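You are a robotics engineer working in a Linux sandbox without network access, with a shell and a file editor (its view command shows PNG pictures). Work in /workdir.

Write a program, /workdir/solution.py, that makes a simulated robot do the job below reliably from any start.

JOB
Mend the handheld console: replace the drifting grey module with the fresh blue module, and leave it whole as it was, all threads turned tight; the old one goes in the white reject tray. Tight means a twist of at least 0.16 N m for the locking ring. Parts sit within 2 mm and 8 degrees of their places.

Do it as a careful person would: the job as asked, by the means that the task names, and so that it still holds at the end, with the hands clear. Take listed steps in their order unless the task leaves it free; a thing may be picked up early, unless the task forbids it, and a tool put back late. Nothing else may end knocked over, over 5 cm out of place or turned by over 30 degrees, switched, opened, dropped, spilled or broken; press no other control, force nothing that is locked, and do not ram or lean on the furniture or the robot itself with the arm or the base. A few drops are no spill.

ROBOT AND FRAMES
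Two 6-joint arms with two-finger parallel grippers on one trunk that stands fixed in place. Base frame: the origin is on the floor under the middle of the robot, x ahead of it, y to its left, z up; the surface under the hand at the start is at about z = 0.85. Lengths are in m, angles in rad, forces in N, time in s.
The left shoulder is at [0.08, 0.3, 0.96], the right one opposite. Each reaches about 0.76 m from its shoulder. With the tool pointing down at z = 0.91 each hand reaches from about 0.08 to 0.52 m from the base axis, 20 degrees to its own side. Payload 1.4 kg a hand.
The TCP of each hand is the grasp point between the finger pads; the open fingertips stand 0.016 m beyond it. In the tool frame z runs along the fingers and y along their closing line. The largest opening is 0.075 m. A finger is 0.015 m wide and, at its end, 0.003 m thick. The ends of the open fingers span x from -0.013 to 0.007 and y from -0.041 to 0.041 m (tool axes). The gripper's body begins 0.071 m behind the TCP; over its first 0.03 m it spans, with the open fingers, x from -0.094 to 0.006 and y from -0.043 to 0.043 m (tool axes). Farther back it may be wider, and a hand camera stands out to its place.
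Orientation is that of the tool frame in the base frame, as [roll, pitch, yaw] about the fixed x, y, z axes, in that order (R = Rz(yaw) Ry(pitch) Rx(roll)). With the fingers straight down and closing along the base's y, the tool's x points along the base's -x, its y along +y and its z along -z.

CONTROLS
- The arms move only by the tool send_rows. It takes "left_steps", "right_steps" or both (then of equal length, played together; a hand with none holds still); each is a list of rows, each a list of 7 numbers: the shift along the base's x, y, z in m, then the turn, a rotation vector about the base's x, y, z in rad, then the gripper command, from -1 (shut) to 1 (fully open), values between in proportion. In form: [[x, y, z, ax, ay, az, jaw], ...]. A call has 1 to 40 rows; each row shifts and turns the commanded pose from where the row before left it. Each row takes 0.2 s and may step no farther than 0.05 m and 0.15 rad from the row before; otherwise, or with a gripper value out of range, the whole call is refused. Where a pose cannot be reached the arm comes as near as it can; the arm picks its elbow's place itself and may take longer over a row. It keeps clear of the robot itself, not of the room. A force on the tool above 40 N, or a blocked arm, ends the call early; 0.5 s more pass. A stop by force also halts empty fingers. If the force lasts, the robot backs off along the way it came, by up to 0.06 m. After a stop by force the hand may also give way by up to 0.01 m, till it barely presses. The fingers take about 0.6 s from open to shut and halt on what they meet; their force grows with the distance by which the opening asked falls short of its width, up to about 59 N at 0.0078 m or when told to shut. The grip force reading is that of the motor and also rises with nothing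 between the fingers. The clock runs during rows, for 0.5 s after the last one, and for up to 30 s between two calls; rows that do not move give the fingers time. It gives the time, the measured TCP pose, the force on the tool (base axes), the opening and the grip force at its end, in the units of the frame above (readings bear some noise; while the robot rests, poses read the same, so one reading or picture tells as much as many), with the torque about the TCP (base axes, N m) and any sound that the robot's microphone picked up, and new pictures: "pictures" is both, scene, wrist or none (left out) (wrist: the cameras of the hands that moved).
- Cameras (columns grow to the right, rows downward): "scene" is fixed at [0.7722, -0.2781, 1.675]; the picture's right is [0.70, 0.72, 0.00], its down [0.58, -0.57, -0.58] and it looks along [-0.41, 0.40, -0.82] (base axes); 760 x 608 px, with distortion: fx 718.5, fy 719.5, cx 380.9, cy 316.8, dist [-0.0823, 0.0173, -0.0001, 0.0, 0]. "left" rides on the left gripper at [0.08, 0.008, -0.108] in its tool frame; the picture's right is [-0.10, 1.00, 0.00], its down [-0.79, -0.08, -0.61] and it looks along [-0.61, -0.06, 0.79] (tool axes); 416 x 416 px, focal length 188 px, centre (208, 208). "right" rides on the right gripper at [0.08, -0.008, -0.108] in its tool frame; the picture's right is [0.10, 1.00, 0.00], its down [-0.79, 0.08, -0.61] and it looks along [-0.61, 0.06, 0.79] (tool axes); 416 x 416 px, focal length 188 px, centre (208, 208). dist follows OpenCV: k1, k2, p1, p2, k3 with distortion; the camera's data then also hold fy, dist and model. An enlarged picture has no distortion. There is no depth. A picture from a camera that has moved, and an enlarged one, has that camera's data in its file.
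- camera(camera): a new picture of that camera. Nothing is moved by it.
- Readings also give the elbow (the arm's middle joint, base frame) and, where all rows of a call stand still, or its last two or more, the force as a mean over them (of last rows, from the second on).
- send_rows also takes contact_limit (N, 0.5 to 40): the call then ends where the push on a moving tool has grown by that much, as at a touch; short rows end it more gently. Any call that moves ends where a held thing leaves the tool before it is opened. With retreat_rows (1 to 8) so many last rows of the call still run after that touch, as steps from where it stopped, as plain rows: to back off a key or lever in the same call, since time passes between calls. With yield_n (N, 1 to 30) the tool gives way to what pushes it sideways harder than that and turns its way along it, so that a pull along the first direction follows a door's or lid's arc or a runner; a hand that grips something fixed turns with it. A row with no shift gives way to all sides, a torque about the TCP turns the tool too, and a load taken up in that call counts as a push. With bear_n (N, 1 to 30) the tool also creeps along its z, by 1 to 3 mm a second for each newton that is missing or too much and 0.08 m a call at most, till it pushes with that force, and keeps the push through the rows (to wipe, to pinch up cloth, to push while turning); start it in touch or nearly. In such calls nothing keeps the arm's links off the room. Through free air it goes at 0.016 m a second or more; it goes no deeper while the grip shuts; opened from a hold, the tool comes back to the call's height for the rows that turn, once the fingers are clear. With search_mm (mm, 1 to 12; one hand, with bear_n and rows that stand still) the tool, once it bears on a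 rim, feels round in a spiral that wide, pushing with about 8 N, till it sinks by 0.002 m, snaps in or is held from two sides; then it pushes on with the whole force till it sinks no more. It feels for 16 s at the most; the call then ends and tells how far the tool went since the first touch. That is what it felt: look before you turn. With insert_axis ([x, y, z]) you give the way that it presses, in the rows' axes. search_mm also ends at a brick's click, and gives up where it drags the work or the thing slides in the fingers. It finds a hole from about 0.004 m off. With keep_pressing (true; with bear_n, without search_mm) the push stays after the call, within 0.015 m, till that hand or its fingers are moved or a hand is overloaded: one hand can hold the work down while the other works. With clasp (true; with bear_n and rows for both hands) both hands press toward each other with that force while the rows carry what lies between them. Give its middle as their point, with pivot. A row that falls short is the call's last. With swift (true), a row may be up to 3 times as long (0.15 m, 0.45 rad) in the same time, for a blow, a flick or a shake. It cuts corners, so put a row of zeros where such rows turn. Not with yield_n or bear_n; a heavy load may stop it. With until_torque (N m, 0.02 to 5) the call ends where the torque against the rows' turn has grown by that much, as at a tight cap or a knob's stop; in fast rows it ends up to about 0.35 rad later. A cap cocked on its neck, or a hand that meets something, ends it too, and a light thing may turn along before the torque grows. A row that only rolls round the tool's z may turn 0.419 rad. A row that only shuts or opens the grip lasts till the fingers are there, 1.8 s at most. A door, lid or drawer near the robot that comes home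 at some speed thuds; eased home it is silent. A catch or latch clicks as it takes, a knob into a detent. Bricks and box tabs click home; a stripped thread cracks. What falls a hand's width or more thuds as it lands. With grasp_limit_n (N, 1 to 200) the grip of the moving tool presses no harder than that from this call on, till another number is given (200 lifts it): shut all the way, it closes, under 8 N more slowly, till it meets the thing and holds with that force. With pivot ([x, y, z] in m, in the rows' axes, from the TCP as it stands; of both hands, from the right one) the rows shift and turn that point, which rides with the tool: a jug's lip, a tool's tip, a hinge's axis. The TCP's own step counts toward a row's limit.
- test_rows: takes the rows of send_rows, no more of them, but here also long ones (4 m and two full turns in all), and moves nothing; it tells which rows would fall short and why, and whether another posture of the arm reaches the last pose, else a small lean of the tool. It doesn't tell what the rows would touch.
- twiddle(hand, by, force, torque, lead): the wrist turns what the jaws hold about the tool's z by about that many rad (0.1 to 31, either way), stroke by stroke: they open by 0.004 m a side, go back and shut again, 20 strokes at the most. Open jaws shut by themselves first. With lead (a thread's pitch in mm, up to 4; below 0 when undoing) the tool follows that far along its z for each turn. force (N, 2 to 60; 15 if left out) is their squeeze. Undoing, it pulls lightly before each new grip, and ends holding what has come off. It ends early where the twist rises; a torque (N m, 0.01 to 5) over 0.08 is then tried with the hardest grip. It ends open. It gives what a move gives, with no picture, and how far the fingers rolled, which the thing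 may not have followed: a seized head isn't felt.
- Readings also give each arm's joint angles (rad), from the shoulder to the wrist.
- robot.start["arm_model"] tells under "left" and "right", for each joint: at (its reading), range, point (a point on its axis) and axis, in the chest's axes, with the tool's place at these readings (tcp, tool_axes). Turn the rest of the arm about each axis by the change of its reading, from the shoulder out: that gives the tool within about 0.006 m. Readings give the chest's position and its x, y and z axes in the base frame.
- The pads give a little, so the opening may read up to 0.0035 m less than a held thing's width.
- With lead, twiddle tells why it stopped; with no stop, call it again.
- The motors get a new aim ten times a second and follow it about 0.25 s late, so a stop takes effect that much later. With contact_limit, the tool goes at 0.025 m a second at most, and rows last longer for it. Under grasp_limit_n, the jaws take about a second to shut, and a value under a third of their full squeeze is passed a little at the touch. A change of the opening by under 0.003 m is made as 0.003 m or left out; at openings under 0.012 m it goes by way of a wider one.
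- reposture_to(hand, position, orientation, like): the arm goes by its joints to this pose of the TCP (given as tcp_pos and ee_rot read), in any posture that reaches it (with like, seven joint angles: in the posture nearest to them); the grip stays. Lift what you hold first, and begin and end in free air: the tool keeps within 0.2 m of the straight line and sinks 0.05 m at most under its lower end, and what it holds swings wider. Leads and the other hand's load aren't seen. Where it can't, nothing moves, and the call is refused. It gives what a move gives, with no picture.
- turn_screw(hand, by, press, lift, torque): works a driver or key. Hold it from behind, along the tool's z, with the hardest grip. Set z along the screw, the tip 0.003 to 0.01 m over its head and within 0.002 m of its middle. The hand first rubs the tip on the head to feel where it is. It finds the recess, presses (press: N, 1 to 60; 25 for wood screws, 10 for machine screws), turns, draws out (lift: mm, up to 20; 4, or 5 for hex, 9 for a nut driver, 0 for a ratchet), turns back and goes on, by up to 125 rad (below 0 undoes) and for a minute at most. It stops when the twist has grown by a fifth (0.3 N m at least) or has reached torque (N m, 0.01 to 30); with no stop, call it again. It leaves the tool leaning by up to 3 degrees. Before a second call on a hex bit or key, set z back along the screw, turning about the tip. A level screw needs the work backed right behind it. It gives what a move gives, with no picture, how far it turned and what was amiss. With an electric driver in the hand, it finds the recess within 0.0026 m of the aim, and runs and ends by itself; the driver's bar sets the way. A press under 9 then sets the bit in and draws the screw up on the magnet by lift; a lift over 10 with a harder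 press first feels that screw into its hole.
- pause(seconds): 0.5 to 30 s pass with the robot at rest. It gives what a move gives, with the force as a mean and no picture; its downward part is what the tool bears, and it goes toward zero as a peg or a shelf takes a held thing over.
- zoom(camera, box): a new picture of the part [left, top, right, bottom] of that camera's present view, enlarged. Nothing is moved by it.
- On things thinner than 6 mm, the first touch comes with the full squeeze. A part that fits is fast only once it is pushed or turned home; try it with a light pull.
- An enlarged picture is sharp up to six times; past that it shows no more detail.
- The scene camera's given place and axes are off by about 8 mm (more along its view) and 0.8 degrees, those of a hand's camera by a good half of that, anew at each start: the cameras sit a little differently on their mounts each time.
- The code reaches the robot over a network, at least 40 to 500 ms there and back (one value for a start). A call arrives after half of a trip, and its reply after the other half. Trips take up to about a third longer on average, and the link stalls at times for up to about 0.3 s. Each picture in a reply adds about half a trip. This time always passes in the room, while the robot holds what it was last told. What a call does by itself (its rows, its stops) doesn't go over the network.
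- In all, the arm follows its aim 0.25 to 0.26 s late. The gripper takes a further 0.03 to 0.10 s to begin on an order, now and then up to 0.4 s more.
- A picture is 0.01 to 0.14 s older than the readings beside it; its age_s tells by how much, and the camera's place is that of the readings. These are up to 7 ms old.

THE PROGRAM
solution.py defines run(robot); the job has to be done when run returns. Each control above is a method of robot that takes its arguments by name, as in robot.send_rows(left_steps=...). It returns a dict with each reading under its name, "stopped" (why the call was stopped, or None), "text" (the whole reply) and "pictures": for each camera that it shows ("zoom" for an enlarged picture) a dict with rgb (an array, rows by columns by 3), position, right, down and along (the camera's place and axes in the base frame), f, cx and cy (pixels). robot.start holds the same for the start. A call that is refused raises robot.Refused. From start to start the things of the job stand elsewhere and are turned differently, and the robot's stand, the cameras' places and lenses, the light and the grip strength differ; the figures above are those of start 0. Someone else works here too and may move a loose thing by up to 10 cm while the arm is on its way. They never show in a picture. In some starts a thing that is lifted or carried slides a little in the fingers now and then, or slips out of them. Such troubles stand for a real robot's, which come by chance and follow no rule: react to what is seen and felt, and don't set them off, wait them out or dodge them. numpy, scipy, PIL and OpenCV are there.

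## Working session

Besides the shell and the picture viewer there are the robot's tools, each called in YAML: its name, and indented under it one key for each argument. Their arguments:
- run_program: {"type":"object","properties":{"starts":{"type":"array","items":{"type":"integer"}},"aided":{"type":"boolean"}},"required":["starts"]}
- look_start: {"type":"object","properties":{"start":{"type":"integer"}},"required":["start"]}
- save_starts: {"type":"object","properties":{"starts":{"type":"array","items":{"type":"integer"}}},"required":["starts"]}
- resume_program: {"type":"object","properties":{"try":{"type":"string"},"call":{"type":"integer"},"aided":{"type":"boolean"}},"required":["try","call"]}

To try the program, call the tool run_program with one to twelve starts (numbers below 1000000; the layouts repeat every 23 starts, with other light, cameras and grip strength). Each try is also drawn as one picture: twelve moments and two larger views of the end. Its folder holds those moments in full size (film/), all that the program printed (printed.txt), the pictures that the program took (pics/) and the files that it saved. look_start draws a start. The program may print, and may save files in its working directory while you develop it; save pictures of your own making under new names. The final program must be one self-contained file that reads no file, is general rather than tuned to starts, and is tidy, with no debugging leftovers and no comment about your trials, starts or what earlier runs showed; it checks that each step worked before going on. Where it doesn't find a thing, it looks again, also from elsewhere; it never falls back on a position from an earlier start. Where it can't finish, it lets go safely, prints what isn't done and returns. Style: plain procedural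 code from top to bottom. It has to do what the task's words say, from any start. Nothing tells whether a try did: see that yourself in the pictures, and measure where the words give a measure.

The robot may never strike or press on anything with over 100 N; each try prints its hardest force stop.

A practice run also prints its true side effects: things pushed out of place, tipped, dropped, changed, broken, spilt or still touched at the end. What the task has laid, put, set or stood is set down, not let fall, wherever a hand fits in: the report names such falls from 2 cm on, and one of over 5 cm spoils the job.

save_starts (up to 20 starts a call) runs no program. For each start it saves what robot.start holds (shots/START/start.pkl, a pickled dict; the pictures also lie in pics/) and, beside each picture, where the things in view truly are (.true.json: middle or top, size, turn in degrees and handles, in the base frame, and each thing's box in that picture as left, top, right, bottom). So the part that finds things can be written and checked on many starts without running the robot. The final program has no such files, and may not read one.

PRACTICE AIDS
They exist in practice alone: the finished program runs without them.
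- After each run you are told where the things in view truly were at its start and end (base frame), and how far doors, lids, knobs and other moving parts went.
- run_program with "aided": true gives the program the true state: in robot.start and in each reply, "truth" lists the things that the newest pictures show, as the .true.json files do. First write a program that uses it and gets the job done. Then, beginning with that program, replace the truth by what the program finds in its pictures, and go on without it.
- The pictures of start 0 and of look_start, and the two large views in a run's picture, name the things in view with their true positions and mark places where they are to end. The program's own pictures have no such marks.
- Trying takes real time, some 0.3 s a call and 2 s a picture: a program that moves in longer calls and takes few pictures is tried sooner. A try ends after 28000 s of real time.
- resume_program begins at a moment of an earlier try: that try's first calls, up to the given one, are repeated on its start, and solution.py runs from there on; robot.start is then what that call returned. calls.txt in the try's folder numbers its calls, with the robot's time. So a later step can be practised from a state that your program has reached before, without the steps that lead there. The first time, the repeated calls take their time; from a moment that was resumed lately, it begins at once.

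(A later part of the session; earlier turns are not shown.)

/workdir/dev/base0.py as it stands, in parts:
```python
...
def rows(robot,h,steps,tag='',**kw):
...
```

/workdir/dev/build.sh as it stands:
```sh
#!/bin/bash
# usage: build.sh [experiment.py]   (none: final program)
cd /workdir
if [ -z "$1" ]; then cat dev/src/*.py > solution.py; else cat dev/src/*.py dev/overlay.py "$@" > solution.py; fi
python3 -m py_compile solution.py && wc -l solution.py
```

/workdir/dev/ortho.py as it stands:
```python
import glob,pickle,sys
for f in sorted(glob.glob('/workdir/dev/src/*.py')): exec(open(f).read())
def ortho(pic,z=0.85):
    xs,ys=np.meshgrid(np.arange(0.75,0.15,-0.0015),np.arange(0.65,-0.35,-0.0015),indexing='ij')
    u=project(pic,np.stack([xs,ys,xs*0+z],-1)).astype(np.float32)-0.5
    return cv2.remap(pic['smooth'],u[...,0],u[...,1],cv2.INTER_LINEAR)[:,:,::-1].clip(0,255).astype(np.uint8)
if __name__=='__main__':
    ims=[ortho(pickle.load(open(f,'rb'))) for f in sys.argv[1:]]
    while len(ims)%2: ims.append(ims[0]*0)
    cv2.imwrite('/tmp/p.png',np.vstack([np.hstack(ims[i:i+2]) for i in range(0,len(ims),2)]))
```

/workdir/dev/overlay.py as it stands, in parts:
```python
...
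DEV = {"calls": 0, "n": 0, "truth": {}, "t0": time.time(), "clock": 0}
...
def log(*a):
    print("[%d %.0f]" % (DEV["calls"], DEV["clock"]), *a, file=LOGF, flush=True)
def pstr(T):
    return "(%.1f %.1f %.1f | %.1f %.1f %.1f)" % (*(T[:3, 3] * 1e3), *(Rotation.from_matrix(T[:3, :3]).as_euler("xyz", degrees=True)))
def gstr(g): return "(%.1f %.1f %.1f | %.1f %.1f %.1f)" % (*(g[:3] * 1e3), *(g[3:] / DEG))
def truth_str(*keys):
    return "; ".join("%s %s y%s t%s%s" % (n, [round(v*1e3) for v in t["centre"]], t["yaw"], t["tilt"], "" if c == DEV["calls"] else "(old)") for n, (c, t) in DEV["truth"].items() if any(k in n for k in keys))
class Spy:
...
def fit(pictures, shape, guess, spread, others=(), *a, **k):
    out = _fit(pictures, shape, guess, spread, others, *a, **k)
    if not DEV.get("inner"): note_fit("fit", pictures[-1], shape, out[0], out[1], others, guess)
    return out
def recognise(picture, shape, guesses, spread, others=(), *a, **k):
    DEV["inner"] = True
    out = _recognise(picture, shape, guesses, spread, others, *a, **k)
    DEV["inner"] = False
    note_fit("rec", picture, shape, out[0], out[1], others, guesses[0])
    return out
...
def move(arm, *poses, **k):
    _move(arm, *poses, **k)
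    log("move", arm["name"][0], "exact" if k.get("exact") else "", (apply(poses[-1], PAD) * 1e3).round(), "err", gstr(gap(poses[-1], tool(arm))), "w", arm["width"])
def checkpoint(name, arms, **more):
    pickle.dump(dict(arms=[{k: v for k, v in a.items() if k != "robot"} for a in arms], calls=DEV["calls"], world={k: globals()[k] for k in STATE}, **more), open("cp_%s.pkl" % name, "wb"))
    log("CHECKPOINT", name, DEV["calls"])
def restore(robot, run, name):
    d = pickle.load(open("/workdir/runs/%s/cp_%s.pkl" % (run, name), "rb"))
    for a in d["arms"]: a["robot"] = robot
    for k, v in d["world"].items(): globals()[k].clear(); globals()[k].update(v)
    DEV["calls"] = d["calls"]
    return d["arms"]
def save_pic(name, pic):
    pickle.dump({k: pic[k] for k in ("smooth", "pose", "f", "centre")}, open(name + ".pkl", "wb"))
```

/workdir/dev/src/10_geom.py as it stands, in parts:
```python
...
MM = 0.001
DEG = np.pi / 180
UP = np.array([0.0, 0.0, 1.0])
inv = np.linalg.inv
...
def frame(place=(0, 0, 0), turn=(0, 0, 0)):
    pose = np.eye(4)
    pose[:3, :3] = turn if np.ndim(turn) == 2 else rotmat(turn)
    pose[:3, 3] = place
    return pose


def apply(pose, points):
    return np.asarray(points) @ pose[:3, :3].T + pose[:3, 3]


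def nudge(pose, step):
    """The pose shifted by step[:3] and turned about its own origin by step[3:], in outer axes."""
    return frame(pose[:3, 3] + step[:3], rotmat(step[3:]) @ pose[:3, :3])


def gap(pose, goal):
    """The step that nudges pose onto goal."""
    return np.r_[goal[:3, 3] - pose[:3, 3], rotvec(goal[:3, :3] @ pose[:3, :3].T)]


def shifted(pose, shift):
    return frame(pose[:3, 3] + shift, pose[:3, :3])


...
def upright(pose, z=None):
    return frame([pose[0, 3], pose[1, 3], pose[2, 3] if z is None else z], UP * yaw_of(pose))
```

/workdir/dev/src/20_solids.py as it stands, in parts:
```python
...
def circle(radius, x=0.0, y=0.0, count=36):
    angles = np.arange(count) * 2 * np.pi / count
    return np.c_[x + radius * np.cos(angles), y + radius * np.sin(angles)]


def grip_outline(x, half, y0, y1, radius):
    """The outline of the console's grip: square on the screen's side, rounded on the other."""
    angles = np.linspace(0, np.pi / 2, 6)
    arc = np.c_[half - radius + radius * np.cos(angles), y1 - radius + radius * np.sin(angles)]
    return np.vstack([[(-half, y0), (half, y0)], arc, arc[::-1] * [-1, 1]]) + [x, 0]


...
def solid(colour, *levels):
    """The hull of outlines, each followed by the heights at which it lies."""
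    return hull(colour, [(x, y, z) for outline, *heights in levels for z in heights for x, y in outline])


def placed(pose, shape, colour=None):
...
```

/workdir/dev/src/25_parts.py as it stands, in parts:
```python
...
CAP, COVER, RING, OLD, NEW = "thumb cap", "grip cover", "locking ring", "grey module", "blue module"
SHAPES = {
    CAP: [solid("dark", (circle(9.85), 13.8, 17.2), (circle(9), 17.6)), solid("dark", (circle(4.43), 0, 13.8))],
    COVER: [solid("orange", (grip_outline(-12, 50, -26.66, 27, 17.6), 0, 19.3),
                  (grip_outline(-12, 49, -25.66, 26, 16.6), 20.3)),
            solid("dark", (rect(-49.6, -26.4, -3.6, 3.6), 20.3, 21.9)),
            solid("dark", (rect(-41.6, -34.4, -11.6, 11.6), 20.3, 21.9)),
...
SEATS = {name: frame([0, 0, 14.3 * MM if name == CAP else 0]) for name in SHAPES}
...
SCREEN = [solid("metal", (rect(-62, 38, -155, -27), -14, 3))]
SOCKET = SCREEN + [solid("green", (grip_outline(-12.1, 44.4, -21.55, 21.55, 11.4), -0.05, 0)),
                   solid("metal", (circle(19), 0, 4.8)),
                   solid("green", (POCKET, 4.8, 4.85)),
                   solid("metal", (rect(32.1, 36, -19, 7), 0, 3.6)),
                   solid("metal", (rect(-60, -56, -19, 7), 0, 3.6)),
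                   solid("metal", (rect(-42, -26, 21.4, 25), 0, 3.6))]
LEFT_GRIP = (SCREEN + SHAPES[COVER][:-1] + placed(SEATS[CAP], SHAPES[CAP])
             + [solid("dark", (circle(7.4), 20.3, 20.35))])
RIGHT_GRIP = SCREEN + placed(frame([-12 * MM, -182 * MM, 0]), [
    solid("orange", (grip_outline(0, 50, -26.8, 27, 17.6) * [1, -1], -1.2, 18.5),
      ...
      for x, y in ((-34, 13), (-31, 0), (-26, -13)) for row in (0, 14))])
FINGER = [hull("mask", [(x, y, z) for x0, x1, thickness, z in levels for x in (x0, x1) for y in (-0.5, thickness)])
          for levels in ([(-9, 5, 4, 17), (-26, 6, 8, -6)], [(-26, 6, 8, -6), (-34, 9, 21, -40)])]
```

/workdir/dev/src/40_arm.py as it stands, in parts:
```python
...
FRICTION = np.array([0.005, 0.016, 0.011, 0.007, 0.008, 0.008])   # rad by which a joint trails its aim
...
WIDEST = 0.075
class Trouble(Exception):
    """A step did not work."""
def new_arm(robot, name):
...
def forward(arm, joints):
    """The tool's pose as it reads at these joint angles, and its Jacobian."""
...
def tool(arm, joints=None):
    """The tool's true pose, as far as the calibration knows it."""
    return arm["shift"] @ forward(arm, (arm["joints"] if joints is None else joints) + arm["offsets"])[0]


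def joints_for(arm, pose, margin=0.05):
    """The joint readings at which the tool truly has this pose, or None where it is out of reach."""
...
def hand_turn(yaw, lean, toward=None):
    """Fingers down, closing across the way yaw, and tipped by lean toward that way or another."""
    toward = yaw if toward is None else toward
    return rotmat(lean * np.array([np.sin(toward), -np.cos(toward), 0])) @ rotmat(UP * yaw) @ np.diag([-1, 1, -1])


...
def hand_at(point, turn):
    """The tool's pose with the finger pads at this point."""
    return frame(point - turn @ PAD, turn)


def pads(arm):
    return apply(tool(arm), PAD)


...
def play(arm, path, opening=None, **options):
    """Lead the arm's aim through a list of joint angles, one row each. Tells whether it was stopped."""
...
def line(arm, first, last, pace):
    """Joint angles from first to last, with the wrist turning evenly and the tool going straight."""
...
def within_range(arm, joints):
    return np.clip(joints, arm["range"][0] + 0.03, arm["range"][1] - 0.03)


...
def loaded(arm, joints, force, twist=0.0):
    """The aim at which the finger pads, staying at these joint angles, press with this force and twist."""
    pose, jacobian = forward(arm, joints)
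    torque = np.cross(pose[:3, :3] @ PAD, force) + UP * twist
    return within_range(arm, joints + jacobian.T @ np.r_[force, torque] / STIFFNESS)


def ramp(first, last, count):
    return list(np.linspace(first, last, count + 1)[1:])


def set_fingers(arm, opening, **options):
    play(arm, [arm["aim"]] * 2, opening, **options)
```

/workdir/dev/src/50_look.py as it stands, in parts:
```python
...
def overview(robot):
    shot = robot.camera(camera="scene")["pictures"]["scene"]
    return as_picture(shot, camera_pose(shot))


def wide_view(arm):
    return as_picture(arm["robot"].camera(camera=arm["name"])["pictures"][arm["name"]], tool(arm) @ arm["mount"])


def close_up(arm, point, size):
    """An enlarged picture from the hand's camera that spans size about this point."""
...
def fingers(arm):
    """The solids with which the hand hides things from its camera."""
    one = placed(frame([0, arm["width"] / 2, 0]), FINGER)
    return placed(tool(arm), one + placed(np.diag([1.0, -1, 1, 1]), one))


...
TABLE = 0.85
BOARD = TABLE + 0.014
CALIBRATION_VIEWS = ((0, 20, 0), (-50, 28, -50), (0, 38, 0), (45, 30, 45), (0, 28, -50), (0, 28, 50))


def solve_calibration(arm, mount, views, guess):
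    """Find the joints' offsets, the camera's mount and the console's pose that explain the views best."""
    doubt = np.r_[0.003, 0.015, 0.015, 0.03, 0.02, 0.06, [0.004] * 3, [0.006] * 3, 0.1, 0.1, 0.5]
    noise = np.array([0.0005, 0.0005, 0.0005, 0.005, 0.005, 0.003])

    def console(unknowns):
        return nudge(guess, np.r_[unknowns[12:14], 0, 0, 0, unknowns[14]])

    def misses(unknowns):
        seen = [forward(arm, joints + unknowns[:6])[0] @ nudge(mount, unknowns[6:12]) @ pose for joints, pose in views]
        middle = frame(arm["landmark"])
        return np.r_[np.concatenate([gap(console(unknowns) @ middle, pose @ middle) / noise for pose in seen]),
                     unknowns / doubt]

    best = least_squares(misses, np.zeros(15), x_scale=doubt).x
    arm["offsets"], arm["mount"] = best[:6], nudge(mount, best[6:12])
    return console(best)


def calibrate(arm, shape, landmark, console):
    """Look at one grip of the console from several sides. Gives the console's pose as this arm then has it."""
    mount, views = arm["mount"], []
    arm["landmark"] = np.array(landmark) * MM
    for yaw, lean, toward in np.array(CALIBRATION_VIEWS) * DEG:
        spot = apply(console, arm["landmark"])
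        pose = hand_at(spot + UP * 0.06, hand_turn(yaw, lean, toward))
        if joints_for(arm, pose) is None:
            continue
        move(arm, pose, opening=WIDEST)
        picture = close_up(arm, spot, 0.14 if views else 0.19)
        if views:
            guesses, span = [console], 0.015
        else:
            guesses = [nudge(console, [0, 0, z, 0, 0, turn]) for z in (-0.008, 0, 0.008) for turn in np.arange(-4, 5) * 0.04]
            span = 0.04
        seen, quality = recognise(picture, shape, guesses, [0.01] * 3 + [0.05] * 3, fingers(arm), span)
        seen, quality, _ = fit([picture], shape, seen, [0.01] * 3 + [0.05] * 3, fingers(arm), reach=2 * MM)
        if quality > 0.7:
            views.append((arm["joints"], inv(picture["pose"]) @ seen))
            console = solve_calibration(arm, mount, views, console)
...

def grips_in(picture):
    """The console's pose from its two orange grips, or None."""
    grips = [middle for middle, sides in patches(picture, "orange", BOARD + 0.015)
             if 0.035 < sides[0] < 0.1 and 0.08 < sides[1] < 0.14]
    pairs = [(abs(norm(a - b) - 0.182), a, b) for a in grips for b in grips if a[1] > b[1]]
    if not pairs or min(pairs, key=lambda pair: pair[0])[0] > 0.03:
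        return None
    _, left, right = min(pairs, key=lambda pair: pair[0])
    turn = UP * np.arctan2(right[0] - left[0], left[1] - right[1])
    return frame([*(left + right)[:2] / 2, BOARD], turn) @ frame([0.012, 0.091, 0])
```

View /tmp/p.png

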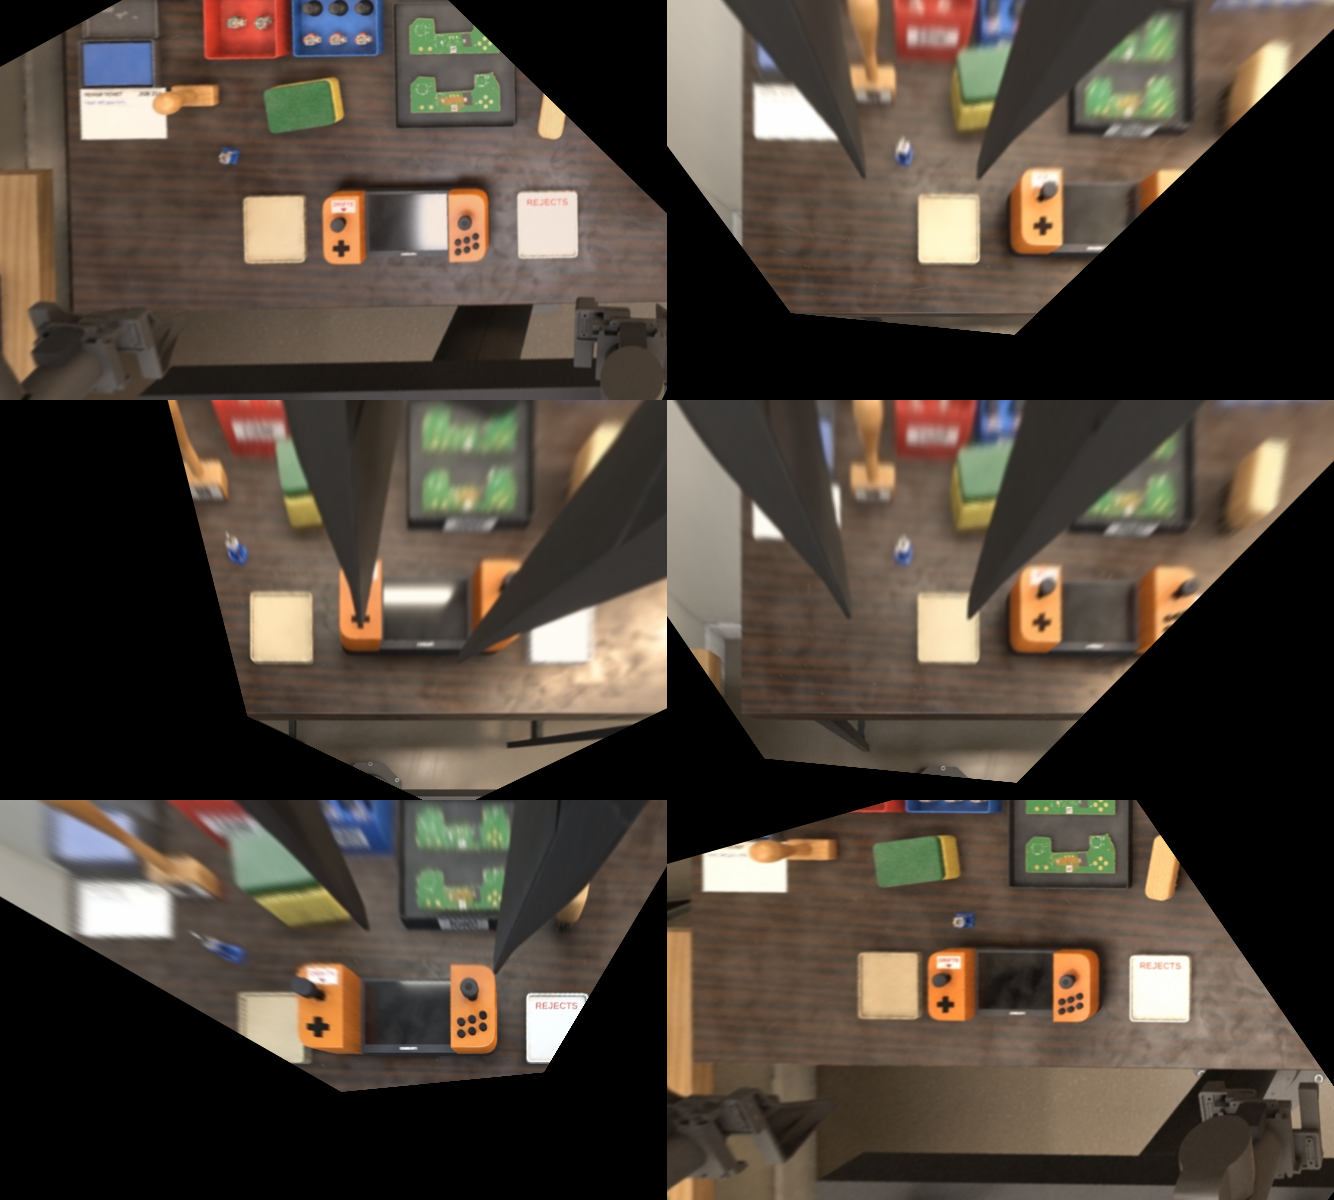

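```bash
cd /workdir
python3 - <<'E'
p='dev/src/25_parts.py'; s=open(p).read()
a=s.index("RIGHT_GRIP = "); b=s.index("FINGER = ")
s=s[:a]+'''RIGHT_STICK = frame([0, -182 * MM, 0])
RIGHT_GRIP = placed(inv(RIGHT_STICK), SCREEN) + [
    solid("orange", (grip_outline(-12, 50, -26.8, 27, 17.6) * [1, -1], -1.2, 18.5),
          (grip_outline(-12, 48.2, -25, 25.2, 15.8) * [1, -1], 20.3)),
    solid("dark", (circle(9.85), 27.6, 30.9)),
    solid("dark", (circle(6.8, count=24), 20.3), (circle(4.4, count=24), 27.6)),
    *(solid("dark", (circle(4.5, x + row, y, 16), 20.3, 21.9))
      for x, y in ((-46, 13), (-43, 0), (-38, -13)) for row in (0, 14))]
'''+s[b:]
open(p,'w').write(s)
p='dev/src/50_look.py'; s=open(p).read()
a=s.index("def solve_calibration"); b=s.index("def grips_in")
s=s[:a]+'''def solve_calibration(arm, mount, views, guess):
    """Find the joints' offsets, the camera's mount and the grip's pose that explain the views best."""
    doubt = np.r_[0.003, 0.015, 0.015, 0.03, 0.02, 0.06, [0.004] * 3, [0.006] * 3, 0.1, 0.1, 0.5]
    noise = np.array([0.0005, 0.0005, 0.0005, 0.005, 0.005, 0.003])

    def grip(unknowns):
        return nudge(guess, np.r_[unknowns[12:14], 0, 0, 0, unknowns[14]])

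    def misses(unknowns):
        seen = [forward(arm, joints + unknowns[:6])[0] @ nudge(mount, unknowns[6:12]) @ pose for joints, pose in views]
        return np.r_[np.concatenate([gap(grip(unknowns) @ GRIP_TOP, pose @ GRIP_TOP) / noise for pose in seen]),
                     unknowns / doubt]

    best = least_squares(misses, np.zeros(15), x_scale=doubt).x
    arm["offsets"], arm["mount"] = best[:6], nudge(mount, best[6:12])
    return grip(best)


def calibrate(arm, shape, grip):
    """Look at one grip of the console from several sides. Gives its pose as this arm then has it."""
    mount, views = arm["mount"], []
    for yaw, lean, toward in np.array(CALIBRATION_VIEWS) * DEG:
        spot = (grip @ GRIP_TOP)[:3, 3]
        pose = hand_at(spot + UP * 0.06, hand_turn(yaw, lean, toward))
        if joints_for(arm, pose) is None:
            continue
        move(arm, pose, opening=WIDEST)
        picture = close_up(arm, spot, 0.14 if views else 0.19)
        guesses = [nudge(grip, [0, 0, z, 0, 0, turn * DEG]) for z in (0, -0.008, 0.008) for turn in range(-9, 10, 3)]
        seen, quality = recognise(picture, shape, guesses, [0.01] * 3 + [0.05] * 3, fingers(arm), 0.04)
        if quality > 0.7:
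            views.append((arm["joints"], inv(picture["pose"]) @ seen))
            grip = solve_calibration(arm, mount, views, grip)
    if len(views) < 3:
        raise Trouble("the console was not seen well enough")
    return grip


'''+s[b:]
s=s.replace('BOARD = TABLE + 0.014\n','BOARD = TABLE + 0.014\nGRIP_TOP = frame([-12 * MM, 0, 20 * MM])\n')
open(p,'w').write(s)
E
cat > dev/src/60_handle.py <<'E'
# ---------------------------------------------------------------- handling parts

LEAN = 14 * DEG
HOVER = 0.04
GRIPS = {   # where the pads go on each part, and how wide it is there, in mm
    CAP: ((0, 0, 15.5), 19.7),
    COVER: ((-12, 0, 14), 53.7),
    RING: ((0, 0, 12.5), 45),
    OLD: ((0, 0, 13), 19),
    NEW: ((0, 0, 13), 19),
}
SIZES = {CAP: 0.05, COVER: 0.14, RING: 0.08, OLD: 0.05, NEW: 0.05}
LYING = [0.005, 0.005, 0.002, 0.02, 0.02, 0.1]

places = {}


def grasp(name, yaw=0.0, lean=LEAN):
    """The tool's pose in the axes of the part that it holds."""
    return hand_at(np.array(GRIPS[name][0]) * MM, hand_turn(yaw, lean))


def middle(name, pose):
    return apply(pose, np.array(GRIPS[name][0]) * MM * [1, 1, 0.7])


def clearance(name):
    return GRIPS[name][1] * MM + 0.02


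def above(pose, height):
    return shifted(pose, UP * height)


def travel(arm, goal, height, **options):
    """Go up to a height, over to the goal and down to it."""
    start = tool(arm)
    stops = [above(pose, height - pose[2, 3]) for pose in (start, goal) if pose[2, 3] < height - 0.003]
    move(arm, *stops, goal, **options)


def hold_console(right):
    """Press the console onto the table with the shut fingers on its screen."""
    tip = apply(places["console"], np.array([-7, -116, 3 + 6]) * MM)
    poses = [hand_at(tip, hand_turn(5 * DEG, lean * DEG, 45 * DEG)) for lean in (20, 25, 30, 35)]
    pose = next((pose for pose in poses if joints_for(right, above(pose, 0.05)) is not None), poses[-1])
    travel(right, above(pose, 0.02), 0.93, opening=0)
    move(right, above(pose, -0.002), pace=0.005)
    right["touch"] = right["aim"]
    play(right, ramp(right["aim"], loaded(right, right["aim"], -24 * UP), 8))


def release_console(right):
    play(right, ramp(right["aim"], right["touch"], 8))
    move(right, above(tool(right), 0.02), pace=0.005)
    rest(right)


def rest(arm):
    side = 1 if arm["name"] == "left" else -1
    travel(arm, hand_at(np.array([0.36, 0.3 * side, 0.96]), hand_turn(0, 20 * DEG)), 0.93)


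def see_in_hand(arm):
    """Measure how the part lies between the fingers. Tells whether it is there."""
    name = arm["holds"]
    guess = tool(arm) @ arm["load"]
    picture = close_up(arm, middle(name, guess), SIZES[name])
    pose, quality, _ = fit([picture], SHAPES[name], guess, [0.002] * 3 + [0.05] * 3, fingers(arm), reach=3 * MM)
    arm["load"] = inv(tool(arm)) @ pose
    return quality


def take_hold(arm, name, hold):
    """Lower the open fingers round a part and shut them."""
    move(arm, places[name] @ hold, pace=0.008, opening=clearance(name))
    set_fingers(arm, 0)
    arm["holds"], arm["load"] = name, inv(hold)


def look_at_console(arm, shape):
    guess = places["console"]
    picture = close_up(arm, (guess @ GRIP_TOP)[:3, 3], 0.14)
    pose, quality = recognise(picture, shape, [guess], [0.005, 0.005, 0.002, 0.01, 0.01, 0.05], fingers(arm))
    places["console"] = upright(pose)
    return quality


def pull_off(arm, name, shape):
    hold = grasp(name)
    travel(arm, above(places["console"] @ SEATS[name] @ hold, HOVER), 0.93, opening=WIDEST)
    look_at_console(arm, shape)
    places[name] = places["console"] @ SEATS[name]
    take_hold(arm, name, hold)
    start = tool(arm)
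    for lift in (0.03, 0.04, 0.05):
        play(arm, line(arm, arm["aim"], joints_for(arm, above(start, lift), 0.03), 0.004))
        if tool(arm)[2, 3] - start[2, 3] > lift / 2:
            break
    return see_in_hand(arm)


def set_down(arm, pose):
    name = arm["holds"]
    goal = pose @ inv(arm["load"])
    travel(arm, above(goal, 0.015), max(tool(arm)[2, 3], goal[2, 3] + 0.03))
    move(arm, above(goal, -0.003), pace=0.004)
    places[name] = upright(tool(arm) @ arm["load"], pose[2, 3])
    set_fingers(arm, clearance(name))
    arm["holds"] = None
    move(arm, above(goal, HOVER), pace=0.008)


def locate(arm, name, guesses, span=0.015):
    picture = close_up(arm, middle(name, guesses[0]), SIZES[name] + span)
    pose, quality = recognise(picture, SHAPES[name], guesses, LYING, fingers(arm), span)
    places[name] = upright(pose)
    return quality


def pick_up(arm, name, hold):
    travel(arm, above(places[name] @ hold, HOVER), 0.93, opening=WIDEST)
    locate(arm, name, [places[name]])
    take_hold(arm, name, hold)
    move(arm, above(tool(arm), 0.025), pace=0.008)
    return see_in_hand(arm)


def ring_pose(angle):
    return places["console"] @ frame(turn=UP * angle) @ grasp(RING)


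def swing(arm, first, last, rise=0.0, pace=0.12):
    """Aims that turn the hand about the socket's axis from one angle to another."""
    angles = np.linspace(first, last, int(abs(last - first) / pace) + 2)[1:]
    path = [joints_for(arm, above(ring_pose(angle), rise), 0.03) for angle in [first, *angles]]
    return [within_range(arm, b + FRICTION * np.tanh((b - a) / (0.02 * pace))) for a, b in zip(path, path[1:])]

E
cat > dev/x2.py <<'E'
STATE = ["places"]
def snap(arm): 
    arm["robot"].camera(camera="scene")
def inhand(arm, hold): return gstr(gap(np.eye(4), hold @ arm["load"]))
def run(robot):
    robot = Spy(robot); DEV["keep"] = True
    left, right = new_arm(robot, "left"), new_arm(robot, "right")
    for arm in (left, right): rest(arm)
    console = grips_in(overview(robot))
    places["console"] = console = calibrate(left, LEFT_GRIP, console)
    move(left, hand_at(apply(console, [-0.06, 0.17, 0.125]), hand_turn(0, 22 * DEG))); save_pic("wide", wide_view(left))
    seen = calibrate(right, RIGHT_GRIP, console @ RIGHT_STICK)
    right["shift"] = console @ RIGHT_STICK @ inv(seen)
    checkpoint("cal", (left, right))
    hold_console(right); log("held", pstr(tool(right)), pads(right), DEV["last"]["right_ft_force"])
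    spot = lambda x, y: upright(console @ frame([x, y, 0]), TABLE)
    pull_off(left, CAP, LEFT_GRIP); log("cap", left["width"], inhand(left, grasp(CAP)))
    set_down(left, spot(-0.105, 0.1))
    checkpoint("cap", (left, right))
    pull_off(left, COVER, SHAPES[COVER]); log("cover", left["width"], inhand(left, grasp(COVER)))
    set_down(left, spot(-0.02, 0.23))
    checkpoint("cover", (left, right))
    lo, hi = -30 * DEG, 40 * DEG
    travel(left, above(ring_pose(0), HOVER), 0.93, opening=WIDEST)
    look_at_console(left, SOCKET + SHAPES[RING])
    move(left, above(ring_pose(lo), HOVER)); move(left, ring_pose(lo), pace=0.008)
    for i in range(10):
        set_fingers(left, 0)
        play(left, swing(left, lo, hi, pace=0.06 if i == 0 else 0.12))
        log("stroke", i, left["width"], left["twist"], gstr(gap(ring_pose(hi), tool(left))))
        if i >= 5:
            z = tool(left)[2, 3]; aim = left["aim"]
            play(left, line(left, aim, joints_for(left, above(ring_pose(hi), 0.018), 0.03), 0.005))
            log("pull", tool(left)[2, 3] - z)
            if tool(left)[2, 3] - z > 0.008: break
            play(left, ramp(left["aim"], aim, 3))
        set_fingers(left, 0.062)
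        play(left, swing(left, hi, lo))
        log("back", gstr(gap(ring_pose(lo), tool(left))))
    left["holds"], left["load"] = RING, inv(grasp(RING))
    move(left, above(ring_pose(hi), 0.03), pace=0.008); move(left, above(ring_pose(0), 0.03))
    see_in_hand(left); log("ring", left["width"], inhand(left, grasp(RING)))
    set_down(left, spot(-0.03, 0.32))
    checkpoint("ring", (left, right))
    pull_off(left, OLD, SOCKET); log("old", left["width"], inhand(left, grasp(OLD)))
    checkpoint("old", (left, right))
    snap(left); log(truth_str("console", "module", "ring"))
    print("done", time.time() - DEV["t0"])
E
dev/build.sh dev/x2.py
```

```text
924 solution.py
```

run_program:
  starts: [0]
  aided: true

```text
start 0: the program crashed; ended at 91 s after 54 calls; force stops 0; side effects: handheld is still touched; picture: runs/020_start0/film.png
truly, at the start (base frame, m): fresh blue module middle [0.521, 0.292, 0.861], turned 77.0 degrees; console grip cover middle [0.42, 0.111, 0.874], turned -90.0 degrees; console thumb cap middle [0.432, 0.111, 0.887], turned -90.0 degrees; white reject tray top [0.41, -0.185, 0.854], turned -90.0 degrees; spares tray middle [0.41, 0.225, 0.853], turned -90.0 degrees; white reject tray middle [0.41, -0.185, 0.853], turned -90.0 degrees; rubber stamp middle [0.615, 0.335, 0.889], turned -90.0 degrees; board brush middle [0.595, -0.2, 0.867], turned -10.0 degrees; repair ticket middle [0.587, 0.45, 0.85], turned -90.0 degrees; sponge middle [0.6, 0.17, 0.866]; handheld console middle [0.42, 0.02, 0.873], turned -90.0 degrees; ink pad middle [0.7, 0.445, 0.858], turned -90.0 degrees; flux-stained main board middle [0.613, -0.05, 0.854], turned -90.0 degrees; scrap tray middle [0.72, 0.25, 0.867], turned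 -90.0 degrees; worn joystick module middle [0.723, 0.272, 0.863], turned -90.0 degrees; new joystick module middle [0.696, 0.16, 0.863], turned -90.0 degrees
truly, at the end (base frame, m): fresh blue module middle [0.521, 0.292, 0.861], turned 77.0 degrees; locking ring middle [0.432, 0.111, 0.872], turned -90.0 degrees; console grip cover middle [0.403, 0.341, 0.86], turned -90.0 degrees; console thumb cap middle [0.325, 0.211, 0.859], turned -90.0 degrees; drifting grey module middle [0.432, 0.11, 0.875], turned -90.0 degrees; white reject tray top [0.41, -0.185, 0.854], turned -90.0 degrees; handheld console middle [0.42, 0.02, 0.873], turned -90.0 degrees; spares tray middle [0.41, 0.225, 0.853], turned -90.0 degrees; white reject tray middle [0.41, -0.185, 0.853], turned -90.0 degrees; sponge middle [0.6, 0.17, 0.866]; flux-stained main board middle [0.613, -0.05, 0.854], turned -90.0 degrees; board tray middle [0.655, -0.05, 0.856], turned -90.0 degrees; board brush middle [0.595, -0.2, 0.867], turned -10.0 degrees; new joystick module middle [0.696, 0.122, 0.863], turned -90.0 degrees; new joystick module middle [0.696, 0.084, 0.863], turned -90.0 degrees; unsoldered main board middle [0.701, -0.05, 0.854], turned -90.0 degrees
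Traceback (most recent call last):
  File "solution.py", line 902, in run
    move(left, above(ring_pose(lo), HOVER)); move(left, ring_pose(lo), pace=0.008)
                                             ~~~~^^^^^^^^^^^^^^^^^^^^^^^^^^^^^^^^^
  File "solution.py", line 864, in move
    _move(arm, *poses, **k)
    ~~~~~^^^^^^^^^^^^^^^^^^
  File "solution.py", line 544, in move
    raise Trouble(f"the {arm['name']} arm was stopped on its way")
<run_path>.Trouble: the left arm was stopped on its way
```

```bash
cd /workdir; tail -n 42 runs/020_start0/log.txt | cut -c1-330
```

```text
[13 20]   rec#5 LEFT_GRIP q=0.97 (424.8 113.7 863.6 | 0.2 0.4 0.4) d(-0.6 0.0 -0.4 | 0.2 0.4 8.9)
[14 23] move l  [414. 113. 944.] err (-1.3 -0.4 1.2 | -0.0 0.1 -0.1) w 0.075
[15 23]   rec#6 LEFT_GRIP q=0.99 (425.9 113.0 864.6 | -0.2 0.1 -0.2) d(0.3 0.0 0.6 | -0.1 0.2 8.8)
[16 27] move l  [367. 283. 989.] err (-0.2 0.7 0.8 | 0.3 -0.1 0.1) w 0.075
[18 30] move r  [414. -69. 944.] err (-1.0 -0.2 -0.1 | -0.1 0.1 0.0) w 0.075
[19 30]   rec#7 RIGHT_GRIP q=1.00 (424.0 -63.3 866.5 | 0.3 0.2 3.6) d(-2.2 6.2 2.5 | 0.3 0.2 12.6)
[20 33] move r  [414. -65. 944.] err (0.8 -0.2 -0.3 | 0.2 0.1 -0.1) w 0.075
[21 33]   rec#8 RIGHT_GRIP q=0.94 (426.2 -59.4 862.5 | 0.4 1.6 3.5) d(0.5 4.4 -1.5 | 0.4 1.6 8.8)
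[22 37] move r  [420. -68. 944.] err (-0.9 -0.2 -0.9 | -0.1 0.4 0.0) w 0.075
[23 37]   rec#9 RIGHT_GRIP q=0.88 (431.6 -67.9 864.1 | 0.2 0.3 0.5) d(-0.3 -0.2 0.1 | 0.2 0.3 8.7)
[24 40] move r  [420. -68. 944.] err (0.3 0.1 -1.0 | -0.2 0.0 0.1) w 0.075
[25 40]   rec#10 RIGHT_GRIP q=0.96 (431.9 -69.1 864.4 | 0.8 -0.2 0.7) d(0.1 -1.6 0.4 | 0.8 -0.2 8.9)
[26 44] move r  [420. -70. 944.] err (-0.1 0.4 -0.1 | -0.2 -0.1 0.3) w 0.075
[27 44]   rec#11 RIGHT_GRIP q=1.00 (433.2 -70.4 864.3 | 0.2 -0.2 0.5) d(0.9 -0.6 0.3 | 0.2 -0.2 8.8)
[27 44] CHECKPOINT cal 27
[28 47] move r  [419.  -4. 893.] err (0.1 -1.4 2.1 | -0.1 0.2 -0.1) w 0.0
[29 49] move r  [419.  -4. 871.] err (-0.0 -1.1 6.2 | -0.1 0.2 -0.1) w 0.0
[30 51] held (411.3 -10.9 879.2 | 167.9 14.3 -176.5) [ 0.4155 -0.0086  0.8702] [1.1, 0.3, 25.6]
[31 53] move l  [426. 112. 934.] err (-1.2 0.6 1.5 | 0.1 0.0 0.0) w 0.075
[32 53]   rec#12 LEFT_GRIP q=0.99 (426.5 111.9 863.6 | 0.1 0.1 -0.2) d(0.1 -0.6 -0.4 | 0.1 0.1 -0.1)
[33 56] move l  [426. 112. 893.] err (-0.6 0.2 -1.0 | 0.3 0.2 -0.1) w 0.04
[35 59]    >> None heard: pop
[36 59]   fit#13 thumbcap q=0.99 (424.1 113.4 900.4 | 0.6 -0.9 -0.1) d(0.4 -0.9 1.8 | -0.2 -2.2 -0.0)
[36 59] cap 0.0186 (0.4 -0.9 1.9 | -0.2 -2.2 0.0)
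[37 62] move l  [322. 213. 879.] err (-0.2 0.4 -0.3 | 0.2 0.2 -0.0) w 0.0186
[38 64] move l  [322. 213. 861.] err (-2.5 1.1 1.5 | 0.3 0.4 0.0) w 0.0186
[40 67] move l  [322. 213. 904.] err (-0.9 0.0 0.2 | 0.0 -0.2 -0.2) w 0.0394
[40 67] CHECKPOINT cap 40
[41 70] move l  [414. 112. 918.] err (-2.0 1.4 -0.7 | 0.3 0.1 -0.1) w 0.0744
[42 70]   rec#14 gripcover q=1.00 (427.0 112.5 863.4 | 0.1 0.1 -0.2) d(0.5 0.6 -0.1 | 0.1 0.1 0.0)
[43 72] move l  [415. 113. 877.] err (0.1 0.3 -1.3 | 0.2 0.2 0.0) w 0.0744
[45 76]    >> None heard: pop
[46 76]   fit#15 gripcover q=0.98 (423.9 114.5 885.6 | 1.0 1.2 0.0) d(-0.7 -1.0 1.8 | 0.0 0.0 0.1)
[46 76] cover 0.053 (-0.7 -1.0 1.8 | 0.0 0.0 0.1)
[47 79] move l  [395. 344. 877.] err (0.2 -1.0 -0.2 | 0.1 0.3 0.0) w 0.053
[48 81] move l  [395. 344. 859.] err (-1.0 0.1 2.0 | -0.0 0.5 -0.1) w 0.053
[50 85] move l  [395. 344. 902.] err (-1.2 -0.2 -0.9 | 0.1 -0.1 0.1) w 0.0741
[50 85] CHECKPOINT cover 50
[51 88] move l  [427. 113. 916.] err (-1.8 -0.4 -0.1 | 0.2 0.3 -0.1) w 0.0741
[52 88]   rec#16 shape9 q=0.89 (426.5 112.8 865.1 | 0.1 0.0 -0.2) d(-0.5 0.3 1.7 | 0.1 0.0 -0.0)
[53 90] move l  [426. 113. 918.] err (-1.1 -0.6 -1.9 | 0.1 0.2 0.2) w 0.0741
[54 91]    >> None left hand out of reach, approached as far as the arm can: row 2 (row 2: the arm would meet the other arm; short by 0.006 m and 0.0 rad)
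```

View /workdir/runs/020_start0/film.png

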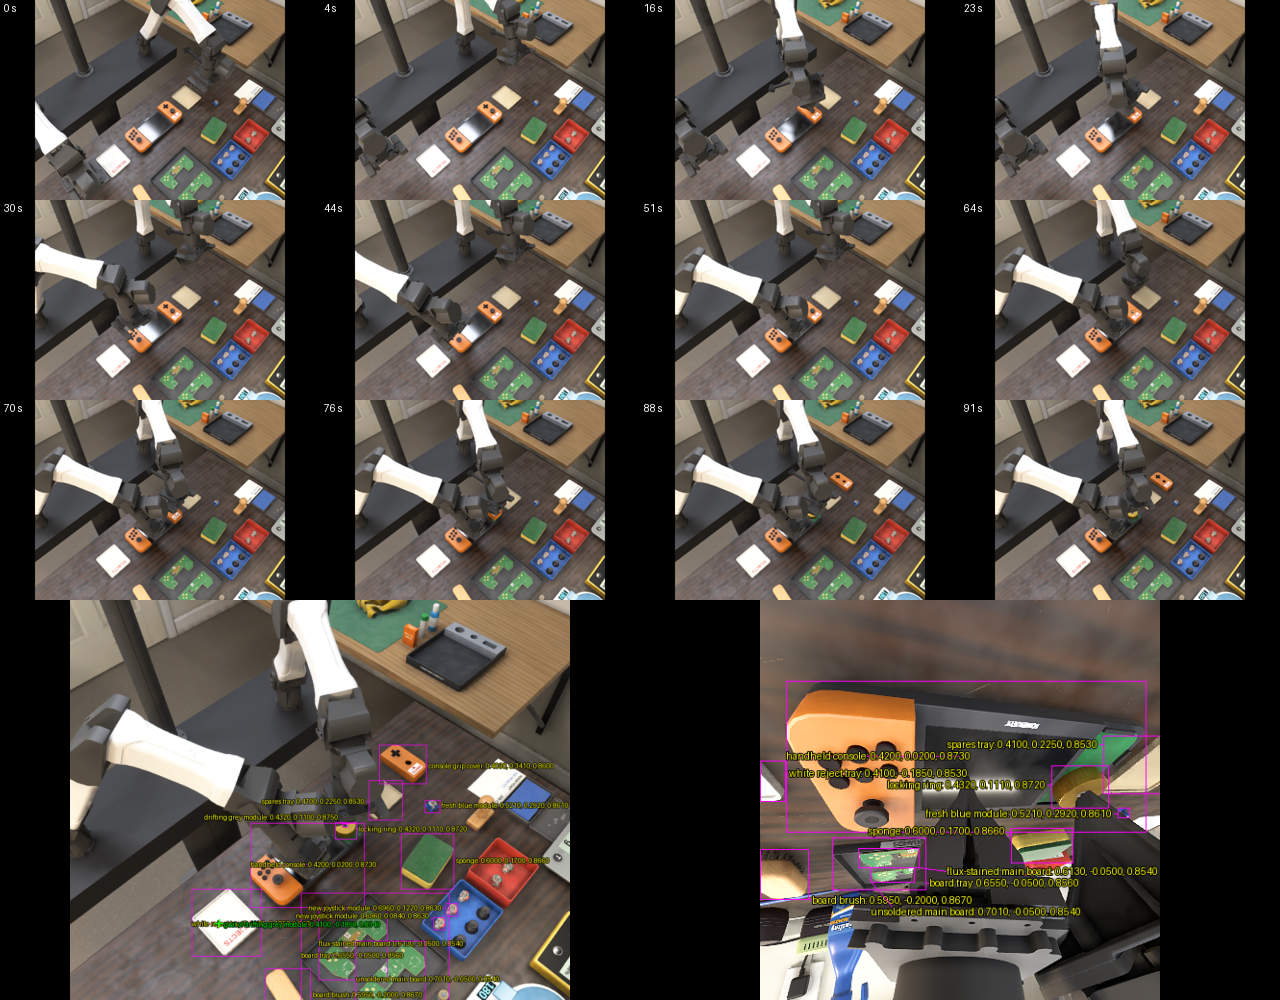

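```bash
cd /workdir; cat > dev/x3.py <<'E'
STATE = ["places"]
import re
def run(robot):
    robot = Spy(robot)
    left, right = restore(robot, "020_start0", "cal")
    def test(poses):
        cur = forward(left, left["aim"])[0]; rows = []
        for p in poses:
            q = joints_for(left, p, 0.03)
            if q is None: break
            n = forward(left, q)[0]; rows.append([*map(float, gap(cur, n)), 0.6]); cur = n
        return len(rows), robot.test_rows(left_steps=rows)["text"]
    rest(right)
    move(left, above(ring_pose(0), 0.06))
    first = True
    for y, yaw, lean, toward in ((-116, 5, 20, 45), (-116, 5, 30, 45), (-116, -25, 25, 45), (-116, 5, 25, 75), (-116, -20, 30, 70), (-126, 5, 30, 55), (-126, 25, 30, 55), (-126, -15, 35, 55)):
        tip = apply(places["console"], np.array([-7, y, 3 + 9]) * MM)
        pose = hand_at(tip, hand_turn(yaw * DEG, lean * DEG, toward * DEG))
        if joints_for(right, pose) is None: log("unreachable", y, yaw, lean, toward); continue
        travel(right, pose, 0.91, opening=0)
        out = []
        for sign in (-1, 1):
            n, text = test([ring_pose(sign * a * DEG) for a in range(0, 111, 10)])
            if first: log(text); first = False
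            m = re.search(r"row (\d+)", text)
            out.append((sign * (int(m.group(1)) - 2) * 10 if m else None, n))
        print(y, yaw, lean, toward, out, right["joints"].round(2))
E
dev/build.sh dev/x3.py
```

```text
903 solution.py
```

resume_program:
  try: "020_start0"
  call: 27
  aided: true

```text
start 0: the program ran to its end; ended at 72 s after 26 calls; force stops 0; side effects: none; picture: runs/021_start0/film.png
truly, at the start (base frame, m): fresh blue module middle [0.521, 0.292, 0.861], turned 77.0 degrees; console grip cover middle [0.42, 0.111, 0.874], turned -90.0 degrees; console thumb cap middle [0.432, 0.111, 0.887], turned -90.0 degrees; white reject tray top [0.41, -0.185, 0.854], turned -90.0 degrees; spares tray middle [0.41, 0.225, 0.853], turned -90.0 degrees; white reject tray middle [0.41, -0.185, 0.853], turned -90.0 degrees; rubber stamp middle [0.615, 0.335, 0.889], turned -90.0 degrees; board brush middle [0.595, -0.2, 0.867], turned -10.0 degrees; repair ticket middle [0.587, 0.45, 0.85], turned -90.0 degrees; sponge middle [0.6, 0.17, 0.866]; handheld console middle [0.42, 0.02, 0.873], turned -90.0 degrees; ink pad middle [0.7, 0.445, 0.858], turned -90.0 degrees; flux-stained main board middle [0.613, -0.05, 0.854], turned -90.0 degrees; scrap tray middle [0.72, 0.25, 0.867], turned -90.0 degrees; worn joystick module middle [0.723, 0.272, 0.863], turned -90.0 degrees; new joystick module middle [0.696, 0.16, 0.863], turned -90.0 degrees
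truly, at the end (base frame, m): fresh blue module middle [0.521, 0.292, 0.861], turned 77.0 degrees; console grip cover middle [0.42, 0.111, 0.874], turned -90.0 degrees; console thumb cap middle [0.432, 0.111, 0.887], turned -90.0 degrees; white reject tray top [0.41, -0.185, 0.854], turned -90.0 degrees; handheld console middle [0.42, 0.02, 0.873], turned -90.0 degrees; spares tray middle [0.41, 0.225, 0.853], turned -90.0 degrees; white reject tray middle [0.41, -0.185, 0.853], turned -90.0 degrees; flux-stained main board middle [0.613, -0.05, 0.854], turned -90.0 degrees; sponge middle [0.6, 0.17, 0.866]; board tray middle [0.655, -0.05, 0.856], turned -90.0 degrees; board brush middle [0.595, -0.2, 0.867], turned -10.0 degrees; unsoldered main board middle [0.701, -0.05, 0.854], turned -90.0 degrees; new joystick module middle [0.696, 0.122, 0.863], turned -90.0 degrees; new joystick module middle [0.696, 0.084, 0.863], turned -90.0 degrees; new joystick module middle [0.696, 0.16, 0.863], turned -90.0 degrees; rubber stamp middle [0.615, 0.335, 0.889], turned -90.0 degrees
-116 5 20 45 [(None, 12), (None, 9)] [0.61 0.61 1.41 0.77 1.48 0.48]
-116 5 30 45 [(None, 12), (None, 9)] [0.6  0.47 1.68 0.47 1.45 0.48]
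-116 -25 25 45 [(None, 12), (None, 9)] [0.57 0.49 1.64 0.57 1.45 0.96]
-116 5 25 75 [(None, 12), (None, 9)] [0.53 0.65 1.39 0.78 1.24 0.43]
-116 -20 30 70 [(None, 12), (None, 9)] [0.49 0.55 1.61 0.57 1.2  0.85]
-126 5 30 55 [(None, 12), (None, 9)] [0.54 0.48 1.67 0.5  1.34 0.45]
-126 25 30 55 [(None, 12), (None, 9)] [0.58 0.48 1.64 0.51 1.36 0.13]
-126 -15 35 55 [(None, 12), (None, 9)] [0.5  0.42 1.83 0.32 1.29 0.78]
```

```bash
cd /workdir; head -12 runs/021_start0/log.txt | cut -c1-900
```

```text
[28 47] move r  [ 360. -300.  960.] err (0.9 0.0 0.9 | 0.1 -0.1 0.1) w 0.075
[29 49] move l  [426. 112. 936.] err (-0.0 0.6 1.1 | -0.0 0.2 -0.1) w 0.075
[30 53] move r  [419.  -4. 876.] err (-1.2 -1.0 1.3 | 0.1 0.1 0.1) w 0.0
[31 53] every row is in reach
[33 55] move r  [419.  -4. 876.] err (-0.6 1.2 2.1 | 0.1 -0.1 0.2) w 0.0
[36 58] move r  [419.  -4. 876.] err (-2.2 -0.0 0.7 | -0.0 0.1 0.4) w 0.0
[39 61] move r  [419.  -4. 876.] err (-0.6 0.1 0.1 | 0.2 0.3 0.2) w 0.0
[42 64] move r  [419.  -4. 876.] err (-0.4 0.3 1.5 | 0.0 -0.2 0.3) w 0.0
[45 66] move r  [419. -14. 876.] err (1.2 0.1 1.5 | 0.2 0.0 -0.0) w 0.0
[48 68] move r  [419. -14. 876.] err (1.5 0.4 3.0 | 0.1 -0.3 -0.2) w 0.0
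[51 72] move r  [419. -14. 876.] err (-0.4 1.1 1.6 | -0.0 -0.2 0.3) w 0.0
```

```bash
cd /workdir; python3 - <<'E'
p='dev/x3.py'; s=open(p).read()
s=s.replace('''        travel(right, pose, 0.91, opening=0)
''','''        travel(right, above(pose, 0.01), 0.9, opening=0); move(right, above(pose, -0.005), pace=0.005); touch = right["aim"]; p0 = pads(right)
        play(right, ramp(touch, loaded(right, touch, -24 * UP), 8)); F = DEV["last"]["right_ft_force"]; slid = (pads(right) - p0) * 1e3
''').replace('''right["joints"].round(2))''','''right["joints"].round(2), F, slid.round(1), (right["aim"] - touch).round(2))
        play(right, ramp(right["aim"], touch, 8)); move(right, above(tool(right), 0.015), pace=0.005)''')
open(p,'w').write(s)
E
dev/build.sh dev/x3.py
```

```text
905 solution.py
```

resume_program:
  try: "020_start0"
  call: 27
  aided: true

```text
start 0: the program ran to its end; ended at 130 s after 58 calls; force stops 0; side effects: none; picture: runs/022_start0/film.png
truly, at the start (base frame, m): fresh blue module middle [0.521, 0.292, 0.861], turned 77.0 degrees; console grip cover middle [0.42, 0.111, 0.874], turned -90.0 degrees; console thumb cap middle [0.432, 0.111, 0.887], turned -90.0 degrees; white reject tray top [0.41, -0.185, 0.854], turned -90.0 degrees; spares tray middle [0.41, 0.225, 0.853], turned -90.0 degrees; white reject tray middle [0.41, -0.185, 0.853], turned -90.0 degrees; rubber stamp middle [0.615, 0.335, 0.889], turned -90.0 degrees; board brush middle [0.595, -0.2, 0.867], turned -10.0 degrees; repair ticket middle [0.587, 0.45, 0.85], turned -90.0 degrees; sponge middle [0.6, 0.17, 0.866]; handheld console middle [0.42, 0.02, 0.873], turned -90.0 degrees; ink pad middle [0.7, 0.445, 0.858], turned -90.0 degrees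; flux-stained main board middle [0.613, -0.05, 0.854], turned -90.0 degrees; scrap tray middle [0.72, 0.25, 0.867], turned -90.0 degrees; worn joystick module middle [0.723, 0.272, 0.863], turned -90.0 degrees; new joystick module middle [0.696, 0.16, 0.863], turned -90.0 degrees
truly, at the end (base frame, m): fresh blue module middle [0.521, 0.292, 0.861], turned 77.0 degrees; console grip cover middle [0.422, 0.115, 0.874], turned -90.0 degrees; console thumb cap middle [0.434, 0.115, 0.887], turned -90.0 degrees; white reject tray top [0.41, -0.185, 0.854], turned -90.0 degrees; handheld console middle [0.422, 0.024, 0.873], turned -90.0 degrees; spares tray middle [0.41, 0.225, 0.853], turned -90.0 degrees; white reject tray middle [0.41, -0.185, 0.853], turned -90.0 degrees; flux-stained main board middle [0.613, -0.05, 0.854], turned -90.0 degrees; sponge middle [0.6, 0.17, 0.866]; board tray middle [0.655, -0.05, 0.856], turned -90.0 degrees; board brush middle [0.595, -0.2, 0.867], turned -10.0 degrees; unsoldered main board middle [0.701, -0.05, 0.854], turned -90.0 degrees; new joystick module middle [0.696, 0.122, 0.863], turned -90.0 degrees; new joystick module middle [0.696, 0.084, 0.863], turned -90.0 degrees; new joystick module middle [0.696, 0.16, 0.863], turned -90.0 degrees; rubber stamp middle [0.615, 0.335, 0.889], turned -90.0 degrees
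-116 5 20 45 [(-20, 12), (70, 9)] [0.61 0.61 1.42 0.78 1.49 0.48] [0.3, -0.3, 26.2] [-4.3 -3.9 -6.7] [ 0.    0.13  0.09  0.12  0.08 -0.02]
-116 5 30 45 [(None, 12), (70, 9)] [0.6  0.48 1.7  0.46 1.46 0.48] [2.6, 0.5, 24.6] [-6.4 -3.2 -8.9] [ 0.    0.13  0.1   0.22  0.08 -0.03]
-116 -25 25 45 [(None, 12), (None, 9)] [0.57 0.51 1.65 0.58 1.46 0.97] [-1.0, -1.2, 21.6] [-5.6 -4.  -9.5] [ 0.    0.13  0.1   0.2   0.12 -0.04]
-116 5 25 75 [(None, 12), (None, 9)] [0.53 0.65 1.41 0.78 1.25 0.43] [1.7, 1.3, 24.3] [-2.6 -4.  -6.8] [ 0.    0.13  0.09  0.09  0.17 -0.04]
-116 -20 30 70 [(None, 12), (None, 9)] [0.49 0.56 1.62 0.58 1.21 0.84] [-1.7, 0.0, 22.4] [-4.6 -3.5 -7.6] [ 0.    0.13  0.09  0.16  0.2  -0.05]
-126 5 30 55 [(None, 12), (None, 9)] [0.54 0.49 1.69 0.5  1.34 0.45] [-0.4, -0.1, 24.7] [-5.1 -4.8 -9.9] [ 0.    0.13  0.1   0.19  0.12 -0.04]
-126 25 30 55 [(None, 12), (None, 9)] [0.57 0.49 1.66 0.52 1.36 0.13] [-1.5, -1.1, 24.0] [ -5.1  -5.2 -11.2] [ 0.    0.13  0.1   0.19  0.09 -0.03]
-126 -15 35 55 [(None, 12), (None, 9)] [0.5  0.44 1.85 0.33 1.29 0.77] [-0.9, 1.4, 21.6] [ -5.5  -4.4 -11.9] [ 0.    0.13  0.1   0.24  0.16 -0.06]
```

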